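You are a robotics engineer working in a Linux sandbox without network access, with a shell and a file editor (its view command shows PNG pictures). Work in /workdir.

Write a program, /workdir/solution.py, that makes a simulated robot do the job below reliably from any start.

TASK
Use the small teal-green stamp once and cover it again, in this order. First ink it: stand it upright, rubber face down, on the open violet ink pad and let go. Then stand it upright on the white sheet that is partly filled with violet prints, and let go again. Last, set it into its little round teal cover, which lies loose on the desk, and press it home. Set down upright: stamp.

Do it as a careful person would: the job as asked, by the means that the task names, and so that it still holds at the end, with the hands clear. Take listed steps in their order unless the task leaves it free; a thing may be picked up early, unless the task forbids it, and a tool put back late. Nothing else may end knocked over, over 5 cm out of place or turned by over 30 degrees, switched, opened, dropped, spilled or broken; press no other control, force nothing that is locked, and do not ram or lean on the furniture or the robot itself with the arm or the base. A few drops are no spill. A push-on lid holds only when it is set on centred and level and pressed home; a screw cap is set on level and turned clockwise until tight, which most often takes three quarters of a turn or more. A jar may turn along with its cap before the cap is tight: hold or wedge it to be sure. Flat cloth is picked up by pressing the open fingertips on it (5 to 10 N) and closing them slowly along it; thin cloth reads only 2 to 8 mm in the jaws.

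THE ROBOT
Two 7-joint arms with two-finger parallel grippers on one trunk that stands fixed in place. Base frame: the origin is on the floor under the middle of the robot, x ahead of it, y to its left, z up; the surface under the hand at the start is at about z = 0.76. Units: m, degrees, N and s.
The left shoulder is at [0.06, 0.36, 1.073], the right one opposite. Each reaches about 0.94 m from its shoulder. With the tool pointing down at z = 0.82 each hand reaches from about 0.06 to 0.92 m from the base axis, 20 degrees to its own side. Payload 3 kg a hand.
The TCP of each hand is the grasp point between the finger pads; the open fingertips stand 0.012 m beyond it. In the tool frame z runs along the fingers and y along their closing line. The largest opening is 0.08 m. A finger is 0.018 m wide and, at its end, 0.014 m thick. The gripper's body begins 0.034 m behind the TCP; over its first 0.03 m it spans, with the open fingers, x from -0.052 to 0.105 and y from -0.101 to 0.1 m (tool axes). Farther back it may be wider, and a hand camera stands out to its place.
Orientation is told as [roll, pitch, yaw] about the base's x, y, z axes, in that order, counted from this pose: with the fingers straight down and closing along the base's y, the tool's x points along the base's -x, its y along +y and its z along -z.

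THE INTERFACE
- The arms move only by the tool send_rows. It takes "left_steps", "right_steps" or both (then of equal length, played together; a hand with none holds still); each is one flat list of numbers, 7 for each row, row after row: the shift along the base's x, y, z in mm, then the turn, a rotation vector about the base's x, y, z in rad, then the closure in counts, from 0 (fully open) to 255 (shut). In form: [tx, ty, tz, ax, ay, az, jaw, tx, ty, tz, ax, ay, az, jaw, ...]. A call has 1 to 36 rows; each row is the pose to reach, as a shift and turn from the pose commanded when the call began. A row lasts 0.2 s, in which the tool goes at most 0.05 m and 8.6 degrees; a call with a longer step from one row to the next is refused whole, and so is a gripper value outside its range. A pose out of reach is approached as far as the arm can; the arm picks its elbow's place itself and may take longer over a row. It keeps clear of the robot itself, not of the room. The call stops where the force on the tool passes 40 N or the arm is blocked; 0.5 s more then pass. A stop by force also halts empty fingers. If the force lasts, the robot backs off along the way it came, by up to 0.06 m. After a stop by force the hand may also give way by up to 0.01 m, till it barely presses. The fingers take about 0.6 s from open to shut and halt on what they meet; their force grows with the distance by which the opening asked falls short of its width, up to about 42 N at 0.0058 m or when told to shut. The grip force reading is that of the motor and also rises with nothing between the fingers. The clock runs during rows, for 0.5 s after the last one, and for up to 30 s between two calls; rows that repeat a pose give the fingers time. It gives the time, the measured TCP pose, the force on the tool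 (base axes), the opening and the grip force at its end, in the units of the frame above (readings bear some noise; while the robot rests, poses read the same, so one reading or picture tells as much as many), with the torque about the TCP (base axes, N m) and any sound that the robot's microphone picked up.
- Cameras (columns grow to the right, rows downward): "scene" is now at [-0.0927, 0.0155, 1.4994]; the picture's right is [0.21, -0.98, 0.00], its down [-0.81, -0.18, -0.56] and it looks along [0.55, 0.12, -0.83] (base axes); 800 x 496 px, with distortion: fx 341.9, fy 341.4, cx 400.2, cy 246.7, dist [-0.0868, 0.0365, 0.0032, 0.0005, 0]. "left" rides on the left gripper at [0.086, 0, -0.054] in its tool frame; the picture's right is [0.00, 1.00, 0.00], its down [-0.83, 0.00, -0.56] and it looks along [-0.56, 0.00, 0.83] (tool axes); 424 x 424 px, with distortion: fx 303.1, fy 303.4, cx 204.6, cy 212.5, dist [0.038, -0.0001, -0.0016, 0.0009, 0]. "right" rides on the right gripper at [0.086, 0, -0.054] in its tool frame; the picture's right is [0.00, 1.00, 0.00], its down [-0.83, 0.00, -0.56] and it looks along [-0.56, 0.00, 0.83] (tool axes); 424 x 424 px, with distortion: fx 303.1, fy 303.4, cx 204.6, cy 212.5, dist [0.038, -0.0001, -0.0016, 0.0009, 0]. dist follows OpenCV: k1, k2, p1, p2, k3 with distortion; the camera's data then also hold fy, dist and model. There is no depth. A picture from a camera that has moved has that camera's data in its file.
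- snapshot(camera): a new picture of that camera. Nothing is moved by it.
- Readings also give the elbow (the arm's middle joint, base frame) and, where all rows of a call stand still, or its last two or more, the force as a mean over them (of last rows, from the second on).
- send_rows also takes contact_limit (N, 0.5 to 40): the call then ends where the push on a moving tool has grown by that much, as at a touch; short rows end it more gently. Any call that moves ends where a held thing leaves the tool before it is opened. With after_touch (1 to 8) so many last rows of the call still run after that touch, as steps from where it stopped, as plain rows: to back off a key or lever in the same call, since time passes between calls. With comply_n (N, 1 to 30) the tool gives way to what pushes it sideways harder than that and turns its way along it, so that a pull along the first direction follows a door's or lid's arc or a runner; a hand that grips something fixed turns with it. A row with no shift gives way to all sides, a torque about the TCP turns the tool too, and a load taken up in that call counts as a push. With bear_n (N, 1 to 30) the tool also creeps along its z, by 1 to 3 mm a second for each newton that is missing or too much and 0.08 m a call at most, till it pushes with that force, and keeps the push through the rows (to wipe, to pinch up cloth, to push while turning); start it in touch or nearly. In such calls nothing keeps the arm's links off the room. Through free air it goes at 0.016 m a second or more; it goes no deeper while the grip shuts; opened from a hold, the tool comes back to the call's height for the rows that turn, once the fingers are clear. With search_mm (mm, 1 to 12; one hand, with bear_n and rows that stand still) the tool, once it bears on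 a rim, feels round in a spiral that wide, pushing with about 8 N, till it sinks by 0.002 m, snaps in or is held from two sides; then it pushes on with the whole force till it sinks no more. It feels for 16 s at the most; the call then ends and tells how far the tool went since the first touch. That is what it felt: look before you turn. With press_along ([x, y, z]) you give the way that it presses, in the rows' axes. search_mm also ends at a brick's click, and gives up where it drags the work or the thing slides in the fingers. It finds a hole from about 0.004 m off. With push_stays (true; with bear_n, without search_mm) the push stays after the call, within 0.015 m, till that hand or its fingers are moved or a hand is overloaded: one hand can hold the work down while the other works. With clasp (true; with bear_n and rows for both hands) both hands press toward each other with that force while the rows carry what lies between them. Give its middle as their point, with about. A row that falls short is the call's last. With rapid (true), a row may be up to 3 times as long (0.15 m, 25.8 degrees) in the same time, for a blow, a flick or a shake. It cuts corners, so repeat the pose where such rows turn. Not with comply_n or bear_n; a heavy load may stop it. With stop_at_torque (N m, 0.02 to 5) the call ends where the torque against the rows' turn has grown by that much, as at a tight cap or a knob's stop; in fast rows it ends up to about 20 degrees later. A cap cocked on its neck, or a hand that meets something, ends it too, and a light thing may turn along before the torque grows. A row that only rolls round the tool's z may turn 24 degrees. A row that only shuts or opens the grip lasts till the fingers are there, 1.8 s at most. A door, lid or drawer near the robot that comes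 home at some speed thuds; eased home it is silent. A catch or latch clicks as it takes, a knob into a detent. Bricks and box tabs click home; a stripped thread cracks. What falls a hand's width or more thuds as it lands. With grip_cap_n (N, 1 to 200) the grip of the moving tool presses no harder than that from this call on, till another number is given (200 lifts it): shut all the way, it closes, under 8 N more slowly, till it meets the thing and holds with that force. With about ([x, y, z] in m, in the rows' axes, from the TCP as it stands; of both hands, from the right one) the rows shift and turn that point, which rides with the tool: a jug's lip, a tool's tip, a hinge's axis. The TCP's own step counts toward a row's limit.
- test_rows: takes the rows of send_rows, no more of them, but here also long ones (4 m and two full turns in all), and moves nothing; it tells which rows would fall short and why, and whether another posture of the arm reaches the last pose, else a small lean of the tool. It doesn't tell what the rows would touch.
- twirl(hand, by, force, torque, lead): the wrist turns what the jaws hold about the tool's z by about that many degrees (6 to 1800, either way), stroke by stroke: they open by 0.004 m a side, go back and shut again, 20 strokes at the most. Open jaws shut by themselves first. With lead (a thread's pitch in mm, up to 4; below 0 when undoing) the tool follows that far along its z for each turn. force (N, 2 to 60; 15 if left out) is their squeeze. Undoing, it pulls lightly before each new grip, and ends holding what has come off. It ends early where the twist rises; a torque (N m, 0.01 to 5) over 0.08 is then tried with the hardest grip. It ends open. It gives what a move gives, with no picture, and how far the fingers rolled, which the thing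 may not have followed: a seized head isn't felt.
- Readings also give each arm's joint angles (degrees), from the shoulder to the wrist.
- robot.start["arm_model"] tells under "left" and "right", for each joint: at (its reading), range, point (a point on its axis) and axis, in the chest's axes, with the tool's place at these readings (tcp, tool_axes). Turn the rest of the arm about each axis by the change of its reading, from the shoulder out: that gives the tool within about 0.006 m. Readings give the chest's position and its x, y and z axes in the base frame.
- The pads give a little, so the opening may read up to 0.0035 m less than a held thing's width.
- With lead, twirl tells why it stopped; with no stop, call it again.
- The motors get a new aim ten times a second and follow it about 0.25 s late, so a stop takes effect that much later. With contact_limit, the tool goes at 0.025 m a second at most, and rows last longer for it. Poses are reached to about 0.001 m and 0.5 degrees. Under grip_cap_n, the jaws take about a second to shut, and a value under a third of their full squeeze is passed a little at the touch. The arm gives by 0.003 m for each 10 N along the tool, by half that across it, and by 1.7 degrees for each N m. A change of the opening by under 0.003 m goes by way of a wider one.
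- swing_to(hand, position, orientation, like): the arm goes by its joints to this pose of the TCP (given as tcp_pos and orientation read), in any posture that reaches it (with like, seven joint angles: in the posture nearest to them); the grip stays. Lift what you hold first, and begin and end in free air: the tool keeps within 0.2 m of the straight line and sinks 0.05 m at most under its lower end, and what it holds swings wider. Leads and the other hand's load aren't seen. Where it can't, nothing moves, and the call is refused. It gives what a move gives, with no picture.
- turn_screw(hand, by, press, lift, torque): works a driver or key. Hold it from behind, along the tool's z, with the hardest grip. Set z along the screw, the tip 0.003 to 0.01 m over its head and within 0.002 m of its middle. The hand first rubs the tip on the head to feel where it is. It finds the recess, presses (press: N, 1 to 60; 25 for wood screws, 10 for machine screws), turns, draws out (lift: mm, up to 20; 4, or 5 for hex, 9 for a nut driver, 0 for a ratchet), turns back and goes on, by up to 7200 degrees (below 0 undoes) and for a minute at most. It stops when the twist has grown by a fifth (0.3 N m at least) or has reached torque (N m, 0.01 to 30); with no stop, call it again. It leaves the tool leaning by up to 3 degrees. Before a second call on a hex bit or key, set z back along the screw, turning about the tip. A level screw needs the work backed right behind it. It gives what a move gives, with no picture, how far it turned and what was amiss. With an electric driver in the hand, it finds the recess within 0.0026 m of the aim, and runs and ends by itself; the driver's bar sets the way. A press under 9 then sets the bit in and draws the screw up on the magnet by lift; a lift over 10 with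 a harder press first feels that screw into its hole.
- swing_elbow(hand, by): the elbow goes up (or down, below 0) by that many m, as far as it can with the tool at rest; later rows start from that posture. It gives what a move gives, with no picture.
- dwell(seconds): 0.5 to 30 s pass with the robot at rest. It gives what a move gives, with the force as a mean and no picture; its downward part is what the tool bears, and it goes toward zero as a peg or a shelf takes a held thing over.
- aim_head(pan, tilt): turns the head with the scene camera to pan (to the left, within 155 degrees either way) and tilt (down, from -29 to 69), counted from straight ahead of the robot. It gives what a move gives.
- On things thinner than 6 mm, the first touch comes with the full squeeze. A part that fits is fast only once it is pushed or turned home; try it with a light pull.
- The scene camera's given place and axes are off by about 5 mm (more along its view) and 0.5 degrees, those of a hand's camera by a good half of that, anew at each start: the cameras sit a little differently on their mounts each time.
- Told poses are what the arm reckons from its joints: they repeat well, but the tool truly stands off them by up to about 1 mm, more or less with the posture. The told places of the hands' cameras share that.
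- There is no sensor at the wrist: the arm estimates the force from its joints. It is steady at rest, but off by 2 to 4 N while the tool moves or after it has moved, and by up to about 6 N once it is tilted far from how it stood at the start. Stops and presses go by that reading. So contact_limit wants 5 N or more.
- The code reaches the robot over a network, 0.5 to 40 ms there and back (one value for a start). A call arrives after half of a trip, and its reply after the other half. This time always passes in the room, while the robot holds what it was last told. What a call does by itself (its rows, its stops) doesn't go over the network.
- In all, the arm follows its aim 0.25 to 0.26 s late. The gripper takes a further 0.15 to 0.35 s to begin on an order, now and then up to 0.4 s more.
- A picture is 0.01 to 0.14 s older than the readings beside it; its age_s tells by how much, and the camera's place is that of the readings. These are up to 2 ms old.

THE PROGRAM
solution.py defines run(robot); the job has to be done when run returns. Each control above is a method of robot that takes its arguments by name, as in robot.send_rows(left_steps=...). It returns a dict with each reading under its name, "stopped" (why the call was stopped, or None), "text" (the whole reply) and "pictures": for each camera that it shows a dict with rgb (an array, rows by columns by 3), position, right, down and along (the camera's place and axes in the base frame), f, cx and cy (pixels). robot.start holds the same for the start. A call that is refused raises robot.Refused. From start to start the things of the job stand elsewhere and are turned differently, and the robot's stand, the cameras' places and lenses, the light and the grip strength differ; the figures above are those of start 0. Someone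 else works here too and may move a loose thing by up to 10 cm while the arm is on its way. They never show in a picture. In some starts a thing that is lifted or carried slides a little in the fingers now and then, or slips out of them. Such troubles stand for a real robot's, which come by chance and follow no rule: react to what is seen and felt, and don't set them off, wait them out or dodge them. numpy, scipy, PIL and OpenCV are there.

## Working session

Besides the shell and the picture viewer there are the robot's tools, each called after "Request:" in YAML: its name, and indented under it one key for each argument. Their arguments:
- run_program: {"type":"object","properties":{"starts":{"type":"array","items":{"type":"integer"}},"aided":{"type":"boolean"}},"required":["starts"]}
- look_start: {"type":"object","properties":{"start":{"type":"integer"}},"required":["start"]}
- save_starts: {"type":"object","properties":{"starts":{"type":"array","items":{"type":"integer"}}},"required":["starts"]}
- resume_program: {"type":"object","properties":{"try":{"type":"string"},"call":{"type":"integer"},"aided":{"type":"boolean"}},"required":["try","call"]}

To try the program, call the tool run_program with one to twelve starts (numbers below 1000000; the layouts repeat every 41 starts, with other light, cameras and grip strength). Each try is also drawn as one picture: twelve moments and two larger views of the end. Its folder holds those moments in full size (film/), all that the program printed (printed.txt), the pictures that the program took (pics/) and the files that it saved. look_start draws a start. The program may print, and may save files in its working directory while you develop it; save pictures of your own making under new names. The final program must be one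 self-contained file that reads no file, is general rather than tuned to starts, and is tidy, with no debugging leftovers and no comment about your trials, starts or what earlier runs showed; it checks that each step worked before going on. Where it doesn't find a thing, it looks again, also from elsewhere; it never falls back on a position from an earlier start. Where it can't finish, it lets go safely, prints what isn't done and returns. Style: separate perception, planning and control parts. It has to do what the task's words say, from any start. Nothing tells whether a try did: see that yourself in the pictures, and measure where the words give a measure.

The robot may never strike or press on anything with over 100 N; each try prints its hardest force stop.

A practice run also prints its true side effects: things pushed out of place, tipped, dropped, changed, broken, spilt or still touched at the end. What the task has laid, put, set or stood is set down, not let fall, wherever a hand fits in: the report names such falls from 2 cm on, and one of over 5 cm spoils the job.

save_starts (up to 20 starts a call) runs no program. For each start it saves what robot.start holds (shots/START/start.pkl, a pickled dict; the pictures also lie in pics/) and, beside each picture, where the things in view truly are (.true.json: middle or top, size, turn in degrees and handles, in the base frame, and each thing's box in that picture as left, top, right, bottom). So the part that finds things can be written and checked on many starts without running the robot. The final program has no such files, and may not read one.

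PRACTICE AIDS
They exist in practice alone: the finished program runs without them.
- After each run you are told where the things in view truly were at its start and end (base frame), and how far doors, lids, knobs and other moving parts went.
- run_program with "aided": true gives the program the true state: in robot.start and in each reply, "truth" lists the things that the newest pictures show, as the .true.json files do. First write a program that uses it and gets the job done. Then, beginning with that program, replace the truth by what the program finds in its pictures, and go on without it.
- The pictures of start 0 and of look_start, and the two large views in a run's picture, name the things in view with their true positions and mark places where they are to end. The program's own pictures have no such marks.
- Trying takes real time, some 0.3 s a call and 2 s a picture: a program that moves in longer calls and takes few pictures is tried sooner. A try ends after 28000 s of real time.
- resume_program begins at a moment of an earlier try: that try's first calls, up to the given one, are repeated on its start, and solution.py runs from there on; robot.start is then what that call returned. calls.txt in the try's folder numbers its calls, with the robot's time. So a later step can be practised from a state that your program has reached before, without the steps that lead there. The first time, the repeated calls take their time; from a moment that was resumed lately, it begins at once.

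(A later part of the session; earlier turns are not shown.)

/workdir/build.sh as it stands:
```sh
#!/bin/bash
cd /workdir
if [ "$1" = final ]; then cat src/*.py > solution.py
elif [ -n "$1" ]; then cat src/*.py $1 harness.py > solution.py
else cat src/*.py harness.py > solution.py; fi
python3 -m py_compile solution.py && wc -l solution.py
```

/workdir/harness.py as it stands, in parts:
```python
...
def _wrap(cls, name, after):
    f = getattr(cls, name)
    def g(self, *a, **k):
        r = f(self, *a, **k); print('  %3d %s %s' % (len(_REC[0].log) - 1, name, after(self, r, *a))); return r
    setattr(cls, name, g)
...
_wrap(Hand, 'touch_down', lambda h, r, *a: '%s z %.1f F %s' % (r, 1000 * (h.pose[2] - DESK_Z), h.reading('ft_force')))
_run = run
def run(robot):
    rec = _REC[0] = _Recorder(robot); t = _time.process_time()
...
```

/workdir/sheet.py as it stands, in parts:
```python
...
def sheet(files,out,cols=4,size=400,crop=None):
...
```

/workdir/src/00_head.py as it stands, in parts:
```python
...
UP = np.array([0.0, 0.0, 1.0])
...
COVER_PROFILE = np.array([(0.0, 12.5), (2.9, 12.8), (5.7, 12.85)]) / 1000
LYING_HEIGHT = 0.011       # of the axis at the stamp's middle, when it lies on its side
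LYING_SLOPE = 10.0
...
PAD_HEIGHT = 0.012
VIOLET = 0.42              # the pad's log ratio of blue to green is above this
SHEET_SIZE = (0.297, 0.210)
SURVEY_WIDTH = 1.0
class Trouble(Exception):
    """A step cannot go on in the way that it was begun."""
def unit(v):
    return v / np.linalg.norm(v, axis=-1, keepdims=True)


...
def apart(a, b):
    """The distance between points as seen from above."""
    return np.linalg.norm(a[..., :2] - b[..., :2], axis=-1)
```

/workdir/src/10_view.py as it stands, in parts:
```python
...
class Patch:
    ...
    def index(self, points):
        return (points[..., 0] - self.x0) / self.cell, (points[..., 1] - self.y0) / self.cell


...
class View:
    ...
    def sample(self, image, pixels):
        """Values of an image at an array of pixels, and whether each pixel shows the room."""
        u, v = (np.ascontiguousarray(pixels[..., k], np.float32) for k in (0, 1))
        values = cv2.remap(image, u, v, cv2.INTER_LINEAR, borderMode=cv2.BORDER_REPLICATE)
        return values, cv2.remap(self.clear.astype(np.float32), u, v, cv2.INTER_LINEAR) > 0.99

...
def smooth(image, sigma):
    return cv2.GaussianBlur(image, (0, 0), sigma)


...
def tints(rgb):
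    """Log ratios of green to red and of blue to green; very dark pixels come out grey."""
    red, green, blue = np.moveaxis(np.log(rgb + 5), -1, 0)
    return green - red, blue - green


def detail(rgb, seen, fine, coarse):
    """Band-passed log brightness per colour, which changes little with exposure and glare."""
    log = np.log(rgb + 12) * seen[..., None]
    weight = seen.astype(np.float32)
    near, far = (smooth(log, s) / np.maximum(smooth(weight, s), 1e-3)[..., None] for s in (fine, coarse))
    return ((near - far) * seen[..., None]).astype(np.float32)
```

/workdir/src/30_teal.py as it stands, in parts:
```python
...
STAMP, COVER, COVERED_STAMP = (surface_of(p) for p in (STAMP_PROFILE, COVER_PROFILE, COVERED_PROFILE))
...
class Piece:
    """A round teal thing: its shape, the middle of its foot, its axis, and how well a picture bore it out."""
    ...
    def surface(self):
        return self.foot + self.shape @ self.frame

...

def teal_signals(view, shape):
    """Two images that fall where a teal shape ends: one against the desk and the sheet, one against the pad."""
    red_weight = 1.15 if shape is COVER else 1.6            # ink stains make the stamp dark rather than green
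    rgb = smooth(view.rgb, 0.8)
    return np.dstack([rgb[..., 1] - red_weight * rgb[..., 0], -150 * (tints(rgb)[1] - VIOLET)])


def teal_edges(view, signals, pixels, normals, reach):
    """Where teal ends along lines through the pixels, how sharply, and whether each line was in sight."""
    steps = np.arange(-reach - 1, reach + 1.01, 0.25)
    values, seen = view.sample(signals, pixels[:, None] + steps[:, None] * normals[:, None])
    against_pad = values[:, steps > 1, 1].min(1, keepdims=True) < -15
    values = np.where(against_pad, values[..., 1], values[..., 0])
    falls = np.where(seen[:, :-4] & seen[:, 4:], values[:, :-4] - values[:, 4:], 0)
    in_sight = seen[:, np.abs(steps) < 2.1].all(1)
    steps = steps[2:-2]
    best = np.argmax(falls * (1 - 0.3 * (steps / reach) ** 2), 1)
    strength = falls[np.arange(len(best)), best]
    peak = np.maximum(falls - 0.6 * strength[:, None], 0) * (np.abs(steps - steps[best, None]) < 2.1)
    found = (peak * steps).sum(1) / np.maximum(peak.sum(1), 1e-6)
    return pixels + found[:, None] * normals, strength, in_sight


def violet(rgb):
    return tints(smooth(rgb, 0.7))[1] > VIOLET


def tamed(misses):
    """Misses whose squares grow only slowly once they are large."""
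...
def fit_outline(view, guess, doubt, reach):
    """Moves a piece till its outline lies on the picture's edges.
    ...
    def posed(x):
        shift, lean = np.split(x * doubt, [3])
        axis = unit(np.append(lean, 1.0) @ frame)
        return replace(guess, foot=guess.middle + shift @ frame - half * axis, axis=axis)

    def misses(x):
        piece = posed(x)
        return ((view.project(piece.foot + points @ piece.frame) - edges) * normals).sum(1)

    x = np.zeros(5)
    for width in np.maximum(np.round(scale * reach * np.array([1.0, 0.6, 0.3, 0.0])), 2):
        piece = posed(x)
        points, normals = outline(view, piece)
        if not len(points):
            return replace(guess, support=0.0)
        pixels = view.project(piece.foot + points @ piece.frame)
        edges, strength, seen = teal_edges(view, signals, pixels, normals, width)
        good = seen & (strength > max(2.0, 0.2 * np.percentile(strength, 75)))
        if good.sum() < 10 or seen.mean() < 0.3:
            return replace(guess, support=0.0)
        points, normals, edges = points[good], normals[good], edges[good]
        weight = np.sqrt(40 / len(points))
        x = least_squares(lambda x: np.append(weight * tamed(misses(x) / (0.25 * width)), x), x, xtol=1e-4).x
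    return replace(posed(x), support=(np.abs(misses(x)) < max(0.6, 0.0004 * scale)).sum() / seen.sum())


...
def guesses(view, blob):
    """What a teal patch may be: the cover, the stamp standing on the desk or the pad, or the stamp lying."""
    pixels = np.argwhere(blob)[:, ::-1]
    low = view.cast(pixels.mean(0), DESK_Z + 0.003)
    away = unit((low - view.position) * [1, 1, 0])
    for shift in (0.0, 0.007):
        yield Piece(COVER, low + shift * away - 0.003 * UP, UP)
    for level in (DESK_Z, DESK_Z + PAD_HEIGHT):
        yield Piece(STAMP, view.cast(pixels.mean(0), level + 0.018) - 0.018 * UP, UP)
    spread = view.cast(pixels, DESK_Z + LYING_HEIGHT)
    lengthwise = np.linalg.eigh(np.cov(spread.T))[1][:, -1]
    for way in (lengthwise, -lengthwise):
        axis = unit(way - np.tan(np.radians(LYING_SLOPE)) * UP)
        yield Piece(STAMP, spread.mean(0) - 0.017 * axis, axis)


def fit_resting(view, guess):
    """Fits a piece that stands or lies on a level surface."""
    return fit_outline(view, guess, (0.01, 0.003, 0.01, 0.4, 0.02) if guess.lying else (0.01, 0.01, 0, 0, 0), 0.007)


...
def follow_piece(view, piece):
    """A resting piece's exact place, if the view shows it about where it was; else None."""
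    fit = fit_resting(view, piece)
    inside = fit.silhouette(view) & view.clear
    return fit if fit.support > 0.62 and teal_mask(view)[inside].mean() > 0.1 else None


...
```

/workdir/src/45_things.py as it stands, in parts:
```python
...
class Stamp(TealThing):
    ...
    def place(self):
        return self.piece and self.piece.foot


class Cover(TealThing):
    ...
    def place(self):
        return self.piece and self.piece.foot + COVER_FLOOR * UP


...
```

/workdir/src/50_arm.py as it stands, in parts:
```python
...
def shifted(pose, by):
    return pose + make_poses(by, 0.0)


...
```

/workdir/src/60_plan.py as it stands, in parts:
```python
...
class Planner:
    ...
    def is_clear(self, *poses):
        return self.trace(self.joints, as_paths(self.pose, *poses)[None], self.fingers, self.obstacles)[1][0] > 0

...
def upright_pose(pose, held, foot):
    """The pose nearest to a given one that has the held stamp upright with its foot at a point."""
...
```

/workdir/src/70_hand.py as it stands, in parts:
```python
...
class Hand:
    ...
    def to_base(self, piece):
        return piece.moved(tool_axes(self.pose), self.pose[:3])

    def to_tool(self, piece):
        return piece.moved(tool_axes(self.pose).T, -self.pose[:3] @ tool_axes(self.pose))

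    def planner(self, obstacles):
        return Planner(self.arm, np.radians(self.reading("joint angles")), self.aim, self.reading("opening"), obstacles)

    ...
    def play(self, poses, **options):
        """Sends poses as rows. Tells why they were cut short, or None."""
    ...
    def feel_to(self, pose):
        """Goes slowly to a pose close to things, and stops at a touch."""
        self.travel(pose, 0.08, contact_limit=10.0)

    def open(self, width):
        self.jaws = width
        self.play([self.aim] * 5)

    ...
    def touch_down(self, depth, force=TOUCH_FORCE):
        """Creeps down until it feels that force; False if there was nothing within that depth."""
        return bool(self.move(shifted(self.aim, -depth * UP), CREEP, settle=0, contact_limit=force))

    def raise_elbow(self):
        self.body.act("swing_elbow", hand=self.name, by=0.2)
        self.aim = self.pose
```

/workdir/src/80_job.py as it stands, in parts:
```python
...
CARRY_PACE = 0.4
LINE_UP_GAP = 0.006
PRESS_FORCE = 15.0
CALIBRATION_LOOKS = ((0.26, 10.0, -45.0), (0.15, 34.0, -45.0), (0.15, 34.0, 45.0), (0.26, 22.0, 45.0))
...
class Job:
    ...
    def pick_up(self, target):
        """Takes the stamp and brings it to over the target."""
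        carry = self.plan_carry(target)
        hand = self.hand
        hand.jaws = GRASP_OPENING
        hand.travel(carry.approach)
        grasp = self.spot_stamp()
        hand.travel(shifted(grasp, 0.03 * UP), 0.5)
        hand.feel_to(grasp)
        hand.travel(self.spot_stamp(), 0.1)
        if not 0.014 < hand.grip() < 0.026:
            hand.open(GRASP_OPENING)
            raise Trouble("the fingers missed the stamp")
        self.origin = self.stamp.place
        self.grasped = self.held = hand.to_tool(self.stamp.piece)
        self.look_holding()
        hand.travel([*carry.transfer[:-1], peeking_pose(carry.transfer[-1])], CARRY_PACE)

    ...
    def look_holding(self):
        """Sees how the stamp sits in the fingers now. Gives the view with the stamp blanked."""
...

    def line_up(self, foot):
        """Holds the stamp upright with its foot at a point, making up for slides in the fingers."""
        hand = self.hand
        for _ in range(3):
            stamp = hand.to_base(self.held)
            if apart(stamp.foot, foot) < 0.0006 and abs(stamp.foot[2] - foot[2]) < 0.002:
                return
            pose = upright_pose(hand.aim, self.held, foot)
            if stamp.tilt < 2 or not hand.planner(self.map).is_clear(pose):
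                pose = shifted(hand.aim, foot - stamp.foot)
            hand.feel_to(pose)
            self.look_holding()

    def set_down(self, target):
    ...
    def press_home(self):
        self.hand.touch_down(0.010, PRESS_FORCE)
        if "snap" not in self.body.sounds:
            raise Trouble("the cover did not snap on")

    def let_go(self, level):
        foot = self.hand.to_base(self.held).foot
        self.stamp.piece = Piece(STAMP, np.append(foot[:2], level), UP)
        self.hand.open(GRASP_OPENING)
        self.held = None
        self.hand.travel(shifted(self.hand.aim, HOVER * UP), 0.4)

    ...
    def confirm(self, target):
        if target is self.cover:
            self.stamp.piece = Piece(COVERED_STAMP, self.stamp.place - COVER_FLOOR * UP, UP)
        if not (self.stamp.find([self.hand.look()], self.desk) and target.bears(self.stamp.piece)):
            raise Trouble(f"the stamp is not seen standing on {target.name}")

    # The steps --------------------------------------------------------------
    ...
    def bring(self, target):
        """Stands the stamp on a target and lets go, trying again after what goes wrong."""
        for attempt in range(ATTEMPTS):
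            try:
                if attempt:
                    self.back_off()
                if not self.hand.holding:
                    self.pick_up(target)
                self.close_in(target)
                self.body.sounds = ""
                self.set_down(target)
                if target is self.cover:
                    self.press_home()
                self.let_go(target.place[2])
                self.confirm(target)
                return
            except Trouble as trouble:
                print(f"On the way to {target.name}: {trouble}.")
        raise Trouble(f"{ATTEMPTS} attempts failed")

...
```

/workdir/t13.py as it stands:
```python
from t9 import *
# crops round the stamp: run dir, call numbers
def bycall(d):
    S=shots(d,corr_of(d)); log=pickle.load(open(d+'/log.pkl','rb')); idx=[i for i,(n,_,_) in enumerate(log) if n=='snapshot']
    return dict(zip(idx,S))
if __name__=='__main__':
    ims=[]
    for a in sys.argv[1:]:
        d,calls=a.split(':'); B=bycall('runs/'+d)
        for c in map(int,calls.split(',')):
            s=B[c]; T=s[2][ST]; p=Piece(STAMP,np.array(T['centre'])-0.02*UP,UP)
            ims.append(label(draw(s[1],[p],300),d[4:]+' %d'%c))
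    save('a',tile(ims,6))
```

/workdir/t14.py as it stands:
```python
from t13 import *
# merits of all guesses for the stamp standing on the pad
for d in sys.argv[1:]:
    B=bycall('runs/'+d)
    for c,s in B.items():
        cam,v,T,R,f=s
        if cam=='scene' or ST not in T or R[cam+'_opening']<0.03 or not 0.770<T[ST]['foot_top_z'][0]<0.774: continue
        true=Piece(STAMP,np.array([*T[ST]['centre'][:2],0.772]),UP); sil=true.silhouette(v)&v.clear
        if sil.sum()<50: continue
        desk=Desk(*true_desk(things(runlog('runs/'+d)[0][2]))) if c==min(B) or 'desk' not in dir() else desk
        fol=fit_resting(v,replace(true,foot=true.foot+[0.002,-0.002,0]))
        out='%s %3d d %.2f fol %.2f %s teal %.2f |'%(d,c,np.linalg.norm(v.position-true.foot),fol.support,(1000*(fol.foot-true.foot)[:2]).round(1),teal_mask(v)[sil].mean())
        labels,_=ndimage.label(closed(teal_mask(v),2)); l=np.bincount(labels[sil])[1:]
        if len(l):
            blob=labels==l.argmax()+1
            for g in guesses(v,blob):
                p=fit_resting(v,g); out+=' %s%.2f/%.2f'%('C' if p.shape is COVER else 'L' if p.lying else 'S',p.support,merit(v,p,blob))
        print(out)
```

```bash
cd /workdir && python3 - <<'EOF'
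p='src/30_teal.py'; s=open(p).read()
a=s.index('def teal_signals'); b=s.index('def violet')
s=s[:a]+'''def teal_signals(view, shape):
    """Three images: one that falls from teal to desk or sheet, one that falls from teal to pad, and the pad."""
    red_weight = 1.15 if shape is COVER else 1.6            # ink stains make the stamp dark rather than green
    red, green, blue = np.moveaxis(smooth(view.rgb, 0.8), -1, 0)
    return np.dstack([green - red_weight * red, 2 * green - red - 0.7 * blue, violet(view.rgb, 0.52)])


def teal_edges(view, signals, pixels, normals, reach):
    """Where teal ends along lines through the pixels, how sharply, and which lines are in sight and end on the pad."""
    steps = np.arange(-reach - 1, reach + 1.01, 0.25)
    values, seen = view.sample(signals, pixels[:, None] + steps[:, None] * normals[:, None])
    in_sight, on_pad = seen[:, np.abs(steps) < 2.1].all(1), values[:, steps > 1, 2].max(1) > 0.5
    values = np.where(on_pad[:, None], values[..., 1], values[..., 0])
    falls = np.where(seen[:, :-4] & seen[:, 4:], values[:, :-4] - values[:, 4:], 0)
    steps = steps[2:-2]
    best = np.argmax(falls * (1 - 0.3 * (steps / reach) ** 2), 1)
    strength = falls[np.arange(len(best)), best]
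    peak = np.maximum(falls - 0.6 * strength[:, None], 0) * (np.abs(steps - steps[best, None]) < 2.1)
    found = (peak * steps).sum(1) / np.maximum(peak.sum(1), 1e-6)
    return pixels + found[:, None] * normals, strength, in_sight, on_pad


'''+s[b:]
s=s.replace('''def violet(rgb):
    return tints(smooth(rgb, 0.7))[1] > VIOLET


''','')
s=s.replace('''        edges, strength, seen = teal_edges(view, signals, pixels, normals, width)
''','''        edges, strength, seen, on_pad = teal_edges(view, signals, pixels, normals, width)
        if guess.shape is STAMP:
            seen &= ~on_pad | (points[:, 2] > INKED_HEIGHT)
''')
s=s.replace('''    return replace(posed(x), support=(np.abs(misses(x)) < max(0.6, 0.0004 * scale)).sum() / seen.sum())''',
'''    tolerance = max(0.6, 0.0004 * scale) * np.where(on_pad[good], 1.5, 1.0)
    return replace(posed(x), support=(np.abs(misses(x)) < tolerance).sum() / seen.sum())''')
s=s.replace('''def fit_resting(view, guess):
    """Fits a piece that stands or lies on a level surface."""
    return fit_outline(view, guess, (0.01, 0.003, 0.01, 0.4, 0.02) if guess.lying else (0.01, 0.01, 0, 0, 0), 0.007)''',
'''def fit_resting(view, guess, reach=0.007):
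    """Fits a piece that stands or lies on a level surface."""
    return fit_outline(view, guess, (0.01, 0.003, 0.01, 0.4, 0.02) if guess.lying else (0.01, 0.01, 0, 0, 0), reach)''')
s=s.replace('''    fit = fit_resting(view, piece)
    inside = fit.silhouette''','''    fit = max((fit_resting(view, piece, reach) for reach in (0.002, 0.007)), key=lambda fit: fit.support)
    inside = fit.silhouette''')
s=s.replace('''    for way in (lengthwise, -lengthwise):
        axis = unit(way - np.tan(np.radians(LYING_SLOPE)) * UP)
        yield Piece(STAMP, spread.mean(0) - 0.017 * axis, axis)''','''    for way in (lengthwise, -lengthwise):
        axis = unit(way - np.tan(np.radians(LYING_SLOPE)) * UP)
        yield Piece(STAMP, spread.mean(0) - 0.017 * axis, axis)''')
open(p,'w').write(s)
p='src/10_view.py'; s=open(p).read()
s=s.replace('''def detail(rgb''','''def violet(rgb, least=0.42):
    return tints(smooth(rgb, 0.7))[1] > least


def detail(rgb''')
open(p,'w').write(s)
p='src/00_head.py'; s=open(p).read()
s=s.replace("VIOLET = 0.42              # the pad's log ratio of blue to green is above this\n","")
s=s.replace("LYING_HEIGHT = 0.011 ","INKED_HEIGHT = 0.012       # up to here the inked stamp has the pad's colour\nLYING_HEIGHT = 0.011 ")
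open(p,'w').write(s)
EOF
sed -i 's/fol=fit_resting(v,replace(true,foot=true.foot+\[0.002,-0.002,0\]))/fol=follow_piece(v,replace(true,foot=true.foot+[0.001,-0.001,0])) or replace(true,support=0)/' t14.py; python3 t14.py 013_start0 013_start1 013_start2 013_start4 011_start0; cat t8.py | head -40
```

```text
013_start0  39 d 0.16 fol 0.96 [0.4 0.6] teal 0.82 | C0.46/-0.10 C0.42/-0.43 S0.43/0.20 S0.90/0.90 L0.41/0.24 L0.32/0.18
013_start0  42 d 0.22 fol 0.97 [-0.3  0.3] teal 0.86 | C0.58/0.17 C0.34/-0.30 S0.49/0.32 S0.90/0.90 L0.45/0.32 L0.58/0.58
013_start0  44 d 0.26 fol 1.00 [0.3 0.8] teal 0.77 | C0.51/0.14 C0.46/-0.20 S0.98/0.83 S1.00/1.00 L0.72/0.50 L0.69/0.69
013_start0  46 d 0.26 fol 0.88 [ 0.3 -0.4] teal 0.85 | C0.37/-0.08 C0.39/-0.32 S0.68/0.50 S0.81/0.81 L0.66/0.65 L0.10/-0.08
013_start0  48 d 0.17 fol 0.98 [ 0.2 -0.1] teal 0.88 | C0.31/-0.30 C0.29/-0.59 S0.44/0.16 S0.96/0.96 L0.43/0.35 L0.32/0.10
013_start0  51 d 0.12 fol 1.00 [ 0.3 -0.4] teal 0.84 | C0.08/-0.92 C0.10/-0.92 S0.32/-0.09 S1.00/1.00 L0.11/-0.69 L0.21/-0.33
013_start0  65 d 0.16 fol 1.00 [ 0.8 -0.4] teal 0.86 | C0.25/-0.35 C0.41/-0.47 S0.34/0.07 S0.96/0.96 L0.49/0.43 L0.25/0.02
013_start0  67 d 0.16 fol 0.98 [ 0.8 -0.5] teal 0.85 | C0.36/-0.26 C0.42/-0.46 S0.39/0.12 S0.98/0.98 L0.42/0.33 L0.29/0.07
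013_start0  70 d 0.12 fol 1.00 [ 0.8 -0.5] teal 0.82 | C0.14/-0.89 C0.18/-0.80 S0.31/-0.10 S1.00/1.00 L0.18/-0.56 L0.23/-0.33
013_start1  40 d 0.17 fol 1.00 [-0.2 -1.2] teal 0.80 | C0.33/-0.20 C0.25/-0.55 S0.50/0.30 S1.00/1.00 L0.42/0.20 L0.42/0.40
013_start1  42 d 0.17 fol 1.00 [-0.2 -1. ] teal 0.80 | C0.33/-0.19 C0.27/-0.53 S0.51/0.32 S1.00/1.00 L0.42/0.20 L0.47/0.45
013_start1  45 d 0.12 fol 1.00 [ 0.4 -1.9] teal 0.77 | C0.19/-0.80 C0.19/-0.79 S0.32/0.06 S1.00/1.00 L0.43/-0.13 L0.24/-0.49
013_start2  40 d 0.16 fol 0.88 [ 1.7 -0.8] teal 0.72 | C0.47/-0.02 C0.29/-0.40 S0.57/0.40 S0.90/0.90 L0.43/0.21 L0.47/0.45
013_start2  43 d 0.22 fol 1.00 [ 0.7 -0.8] teal 0.75 | C0.56/0.25 C0.26/-0.36 S0.84/0.69 S1.00/1.00 L0.55/0.29 L0.49/0.48
013_start2  45 d 0.16 fol 0.94 [ 0.6 -0.7] teal 0.73 | C0.57/0.07 C0.37/-0.46 S0.60/0.45 S0.92/0.92 L0.43/0.20 L0.28/0.01
013_start2  48 d 0.22 fol 1.00 [ 0.6 -0.9] teal 0.75 | C0.59/0.23 C0.29/-0.33 S0.80/0.65 S1.00/1.00 L0.51/0.23 L0.55/0.54
013_start2  50 d 0.16 fol 0.92 [ 0.6 -0.7] teal 0.75 | C0.57/0.04 C0.36/-0.45 S0.49/0.34 S0.90/0.90 L0.52/0.28 L0.29/0.13
013_start2  53 d 0.22 fol 1.00 [ 0.8 -0.6] teal 0.74 | C0.69/0.33 C0.39/-0.22 S0.75/0.60 S1.00/1.00 L0.52/0.31 L0.65/0.65
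013_start2  55 d 0.16 fol 0.96 [ 0.6 -0.7] teal 0.74 | C0.36/-0.14 C0.30/-0.54 S0.57/0.42 S0.96/0.96 L0.50/0.27 L0.37/0.34
013_start2  58 d 0.21 fol 1.00 [ 0.7 -0.9] teal 0.74 | C0.68/0.30 C0.34/-0.28 S0.86/0.71 S1.00/1.00 L0.47/0.25 L0.74/0.74
013_start2  60 d 0.16 fol 0.90 [ 0.7 -0.6] teal 0.74 | C0.52/-0.00 C0.40/-0.41 S0.62/0.47 S0.88/0.88 L0.52/0.36 L0.28/0.18
013_start2  63 d 0.22 fol 1.00 [ 0.8 -0.3] teal 0.74 | C0.62/0.27 C0.27/-0.38 S0.84/0.69 S1.00/1.00 L0.53/0.26 L0.54/0.54
013_start2  65 d 0.15 fol 0.91 [ 0.7 -0.9] teal 0.75 | C0.47/-0.06 C0.27/-0.57 S0.46/0.30 S0.89/0.89 L0.52/0.28 L0.28/-0.05
013_start2  68 d 0.20 fol 1.00 [ 0.6 -0.6] teal 0.75 | C0.58/0.22 C0.36/-0.25 S0.80/0.65 S1.00/1.00 L0.53/0.30 L0.55/0.55
013_start2  70 d 0.15 fol 0.93 [ 0.7 -0.8] teal 0.74 | C0.48/-0.04 C0.34/-0.51 S0.36/0.18 S0.91/0.91 L0.54/0.29 L0.30/-0.00
013_start2  73 d 0.21 fol 1.00 [ 0.5 -0.6] teal 0.74 | C0.66/0.32 C0.27/-0.35 S0.79/0.64 S1.00/1.00 L0.49/0.19 L0.58/0.58
013_start2  75 d 0.16 fol 0.90 [ 0.7 -0.8] teal 0.73 | C0.56/0.04 C0.31/-0.54 S0.49/0.34 S0.92/0.92 L0.43/0.21 L0.43/0.31
013_start4  40 d 0.16 fol 1.00 [0.1 0.1] teal 0.82 | C0.31/-0.26 C0.34/-0.55 S0.36/0.11 S0.94/0.94 L0.56/0.32 L0.36/0.24
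013_start4  43 d 0.22 fol 0.76 [-0.   0.1] teal 0.84 | C0.52/0.13 C0.41/-0.26 S0.61/0.42 S0.79/0.79 L0.44/0.21 L0.61/0.61
013_start4  45 d 0.17 fol 0.91 [-0.7  0.1] teal 0.81 | C0.43/-0.12 C0.26/-0.63 S0.42/0.19 S0.89/0.89 L0.36/0.16 L0.63/0.61
013_start4  48 d 0.12 fol 0.82 [-1.6  0.5] teal 0.73 | C0.18/-0.62 C0.21/-0.69 S0.22/-0.09 S0.45/0.18 L0.15/-0.13 L0.09/-0.35
013_start4  51 d 0.22 fol 0.72 [ 0.2 -0.1] teal 0.83 | C0.52/0.12 C0.40/-0.28 S0.48/0.30 S0.73/0.73 L0.44/0.20 L0.49/0.49
013_start4  53 d 0.15 fol 0.89 [-0.7  0.2] teal 0.82 | C0.35/-0.23 C0.38/-0.55 S0.41/0.14 S0.84/0.84 L0.26/0.04 L0.44/0.38
013_start4  56 d 0.12 fol 0.79 [-1.6  0.6] teal 0.73 | C0.22/-0.58 C0.19/-0.69 S0.23/-0.07 S0.47/0.16 L0.12/-0.14 L0.24/-0.20
013_start4  59 d 0.22 fol 0.70 [-0.  -0.2] teal 0.84 | C0.54/0.13 C0.27/-0.41 S0.58/0.40 S0.71/0.71 L0.45/0.20 L0.65/0.65
013_start4  61 d 0.17 fol 0.86 [-0.9  0.2] teal 0.82 | C0.51/-0.04 C0.32/-0.54 S0.43/0.20 S0.87/0.87 L0.32/0.14 L0.48/0.43
013_start4  64 d 0.12 fol 0.82 [-1.9  0.4] teal 0.72 | C0.24/-0.57 C0.24/-0.58 S0.23/-0.05 S0.50/0.20 L0.17/-0.08 L0.17/-0.23
011_start0  49 d 0.17 fol 1.00 [-0.1  0.2] teal 0.85 | C0.61/0.19 C0.28/-0.38 S0.59/0.37 S1.00/1.00 L0.45/0.25 L0.19/0.16
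011_start0  52 d 0.21 fol 0.97 [-0.6  0. ] teal 0.87 | C0.57/0.12 C0.33/-0.34 S0.51/0.32 S0.94/0.94 L0.46/0.28 L0.57/0.55
011_start0  54 d 0.15 fol 1.00 [-0.  0.] teal 0.87 | C0.38/-0.24 C0.31/-0.58 S0.41/0.16 S1.00/1.00 L0.43/0.29 L0.32/0.17
011_start0  57 d 0.12 fol 1.00 [ 0.9 -0.4] teal 0.80 | C0.15/-0.83 C0.14/-0.86 S0.34/-0.03 S1.00/1.00 L0.38/-0.19 L0.32/-0.43
011_start0  71 d 0.16 fol 1.00 [0.3 0.1] teal 0.87 | C0.40/-0.17 C0.30/-0.53 S0.50/0.26 S1.00/1.00 L0.36/0.21 L0.43/0.37
011_start0  73 d 0.16 fol 1.00 [ 0.5 -0.3] teal 0.86 | C0.39/-0.21 C0.32/-0.55 S0.45/0.21 S1.00/1.00 L0.41/0.27 L0.40/0.25
011_start0  76 d 0.11 fol 0.95 [ 0.8 -0.3] teal 0.81 | C0.11/-0.92 C0.20/-0.85 S0.34/-0.06 S0.95/0.95 L0.38/-0.22 L0.27/-0.52
from dev import *
import time,sys
ims=[];maps=[]
for d in sys.argv[1:]:
    S=[s for s in calibrated(d) if s[0]=='left']; T=S[0][2]
    for s in S[1:5]: T={**s[2],**T}
    V=[s[1] for s in S[:5]]; desk=find_desk(V); print(d)
    P=Patch.covering(desk.corners(0.9),0.004); t=time.time(); H=tall_things(V,desk,P)
    lab,n=ndimage.label(grown(H>0,2))
    for i in range(1,n+1): m=(lab==i)&(H>0); print('   tall',P.places()[m].mean(0)[:2],m.sum(),H[m].max().round(3),np.median(H[m]).round(3))
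    t=time.time(); pad=find_pad(V,Patch.covering(desk.corners(0.9),0.002)); print('   pad',((pad.centre-T[PA]['centre'])*1000)[:2].round(1),(pad.turn-T[PA]['yaw'])%180,'%.1fs'%(time.time()-t))
    t=time.time(); sh,mid,spot=find_sheet(V,Patch.covering(desk.corners(0.9),0.003)); print('   sheet',((sh.centre-T[SH]['centre'])*1000)[:2].round(1),sh.turn,mid-sh.centre,spot-sh.centre,'%.1fs'%(time.time()-t),[on_sheet(s[1],spot) for s in S])
    t=time.time()
    for i,s in enumerate(S):
        for p,lead in find_pieces(s[1],desk):
            n=CO if p.shape is COVER else ST
            print('     ',i,n[:5],((p.foot-[*T[n]['centre'][:2],.76])*1000).round(1),'tilt %d sup %.2f lead %.2f'%(p.tilt,p.support,lead))
    print(time.time()-t)
```

```bash
cd /workdir && python3 - <<'EOF'
p='src/70_hand.py'; s=open(p).read()
s=s.replace('''    def raise_elbow(self):''','''    def dab(self, depth):
        """Pushes down in one stroke and eases off. Tells the height at which it was held up, or None.

        Paper creeps away under a lingering light touch, so none is made.
        """
        if self.play([shifted(self.aim, -depth * UP)]):
            return None
        height = self.pose[2]
        give = height - self.aim[2]
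        self.play([shifted(self.aim, (give + 0.001) * UP)])
        return height if give > 0.002 else None

    def raise_elbow(self):''')
open(p,'w').write(s)
p='src/80_job.py'; s=open(p).read()
s=s.replace('''        self.grasped = self.held = hand.to_tool(self.stamp.piece)
        self.look_holding()
''','''        self.grasped = self.held = hand.to_tool(self.stamp.piece)
''')
a=s.index('    def line_up'); b=s.index('    def let_go')
s=s[:a]+'''    def line_up(self, foot, tolerance):
        """Holds the stamp upright with its foot at a point, making up for slides in the fingers."""
        hand = self.hand
        for _ in range(3):
            stamp = hand.to_base(self.held)
            if apart(stamp.foot, foot) < tolerance and abs(stamp.foot[2] - foot[2]) < 0.002:
                return
            pose = upright_pose(hand.aim, self.held, foot)
            if stamp.tilt < 2 or not hand.planner(self.map).is_clear(pose):
                pose = shifted(hand.aim, foot - stamp.foot)
            hand.feel_to(pose)
            self.look_holding()

    def height_over(self, target):
        return self.hand.to_base(self.held).foot[2] - target.place[2]

    def press_on(self, target):
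        """Presses the rubber face on the pad or the sheet."""
        self.line_up(target.place + LINE_UP_GAP * UP, 0.004)
        if self.hand.dab(self.height_over(target) + DAB_DEPTH) is None or self.height_over(target) > 0.005:
            raise Trouble(f"{target.name} was not felt where it should be")

    def press_into_cover(self):
        rim = COVER_RIM - COVER_FLOOR
        self.line_up(self.cover.place + (rim + LINE_UP_GAP) * UP, 0.001)
        self.body.sounds = ""
        if not self.hand.touch_down(rim + LINE_UP_GAP + 0.012):
            raise Trouble("the cover was not felt")
        if "snap" not in self.body.sounds:
            self.look_holding()
            if self.height_over(self.cover) > 0.0023:
                raise Trouble("the stamp came to rest on the cover's rim")
        self.hand.touch_down(0.010, PRESS_FORCE)
        if "snap" not in self.body.sounds:
            raise Trouble("the cover did not snap on")

'''+s[b:]
s=s.replace('''                self.body.sounds = ""
                self.set_down(target)
                if target is self.cover:
                    self.press_home()
''','''                if target is self.cover:
                    self.press_into_cover()
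                else:
                    self.press_on(target)
''')
s=s.replace("LINE_UP_GAP = 0.006\n","LINE_UP_GAP = 0.005\nDAB_DEPTH = 0.006           # the arm gives by this much, and so presses with about 10 N\n")
open(p,'w').write(s)
p='harness.py'; s=open(p).read()
s=s.replace("_run = run\n","_wrap(Hand, 'dab', lambda h, r, *a: '%s z %.1f' % (r and round(1000 * (r - DESK_Z), 1), 1000 * (h.pose[2] - DESK_Z)))\n_run = run\n")
open(p,'w').write(s)
EOF
./build.sh
```

```text
1621 solution.py
```

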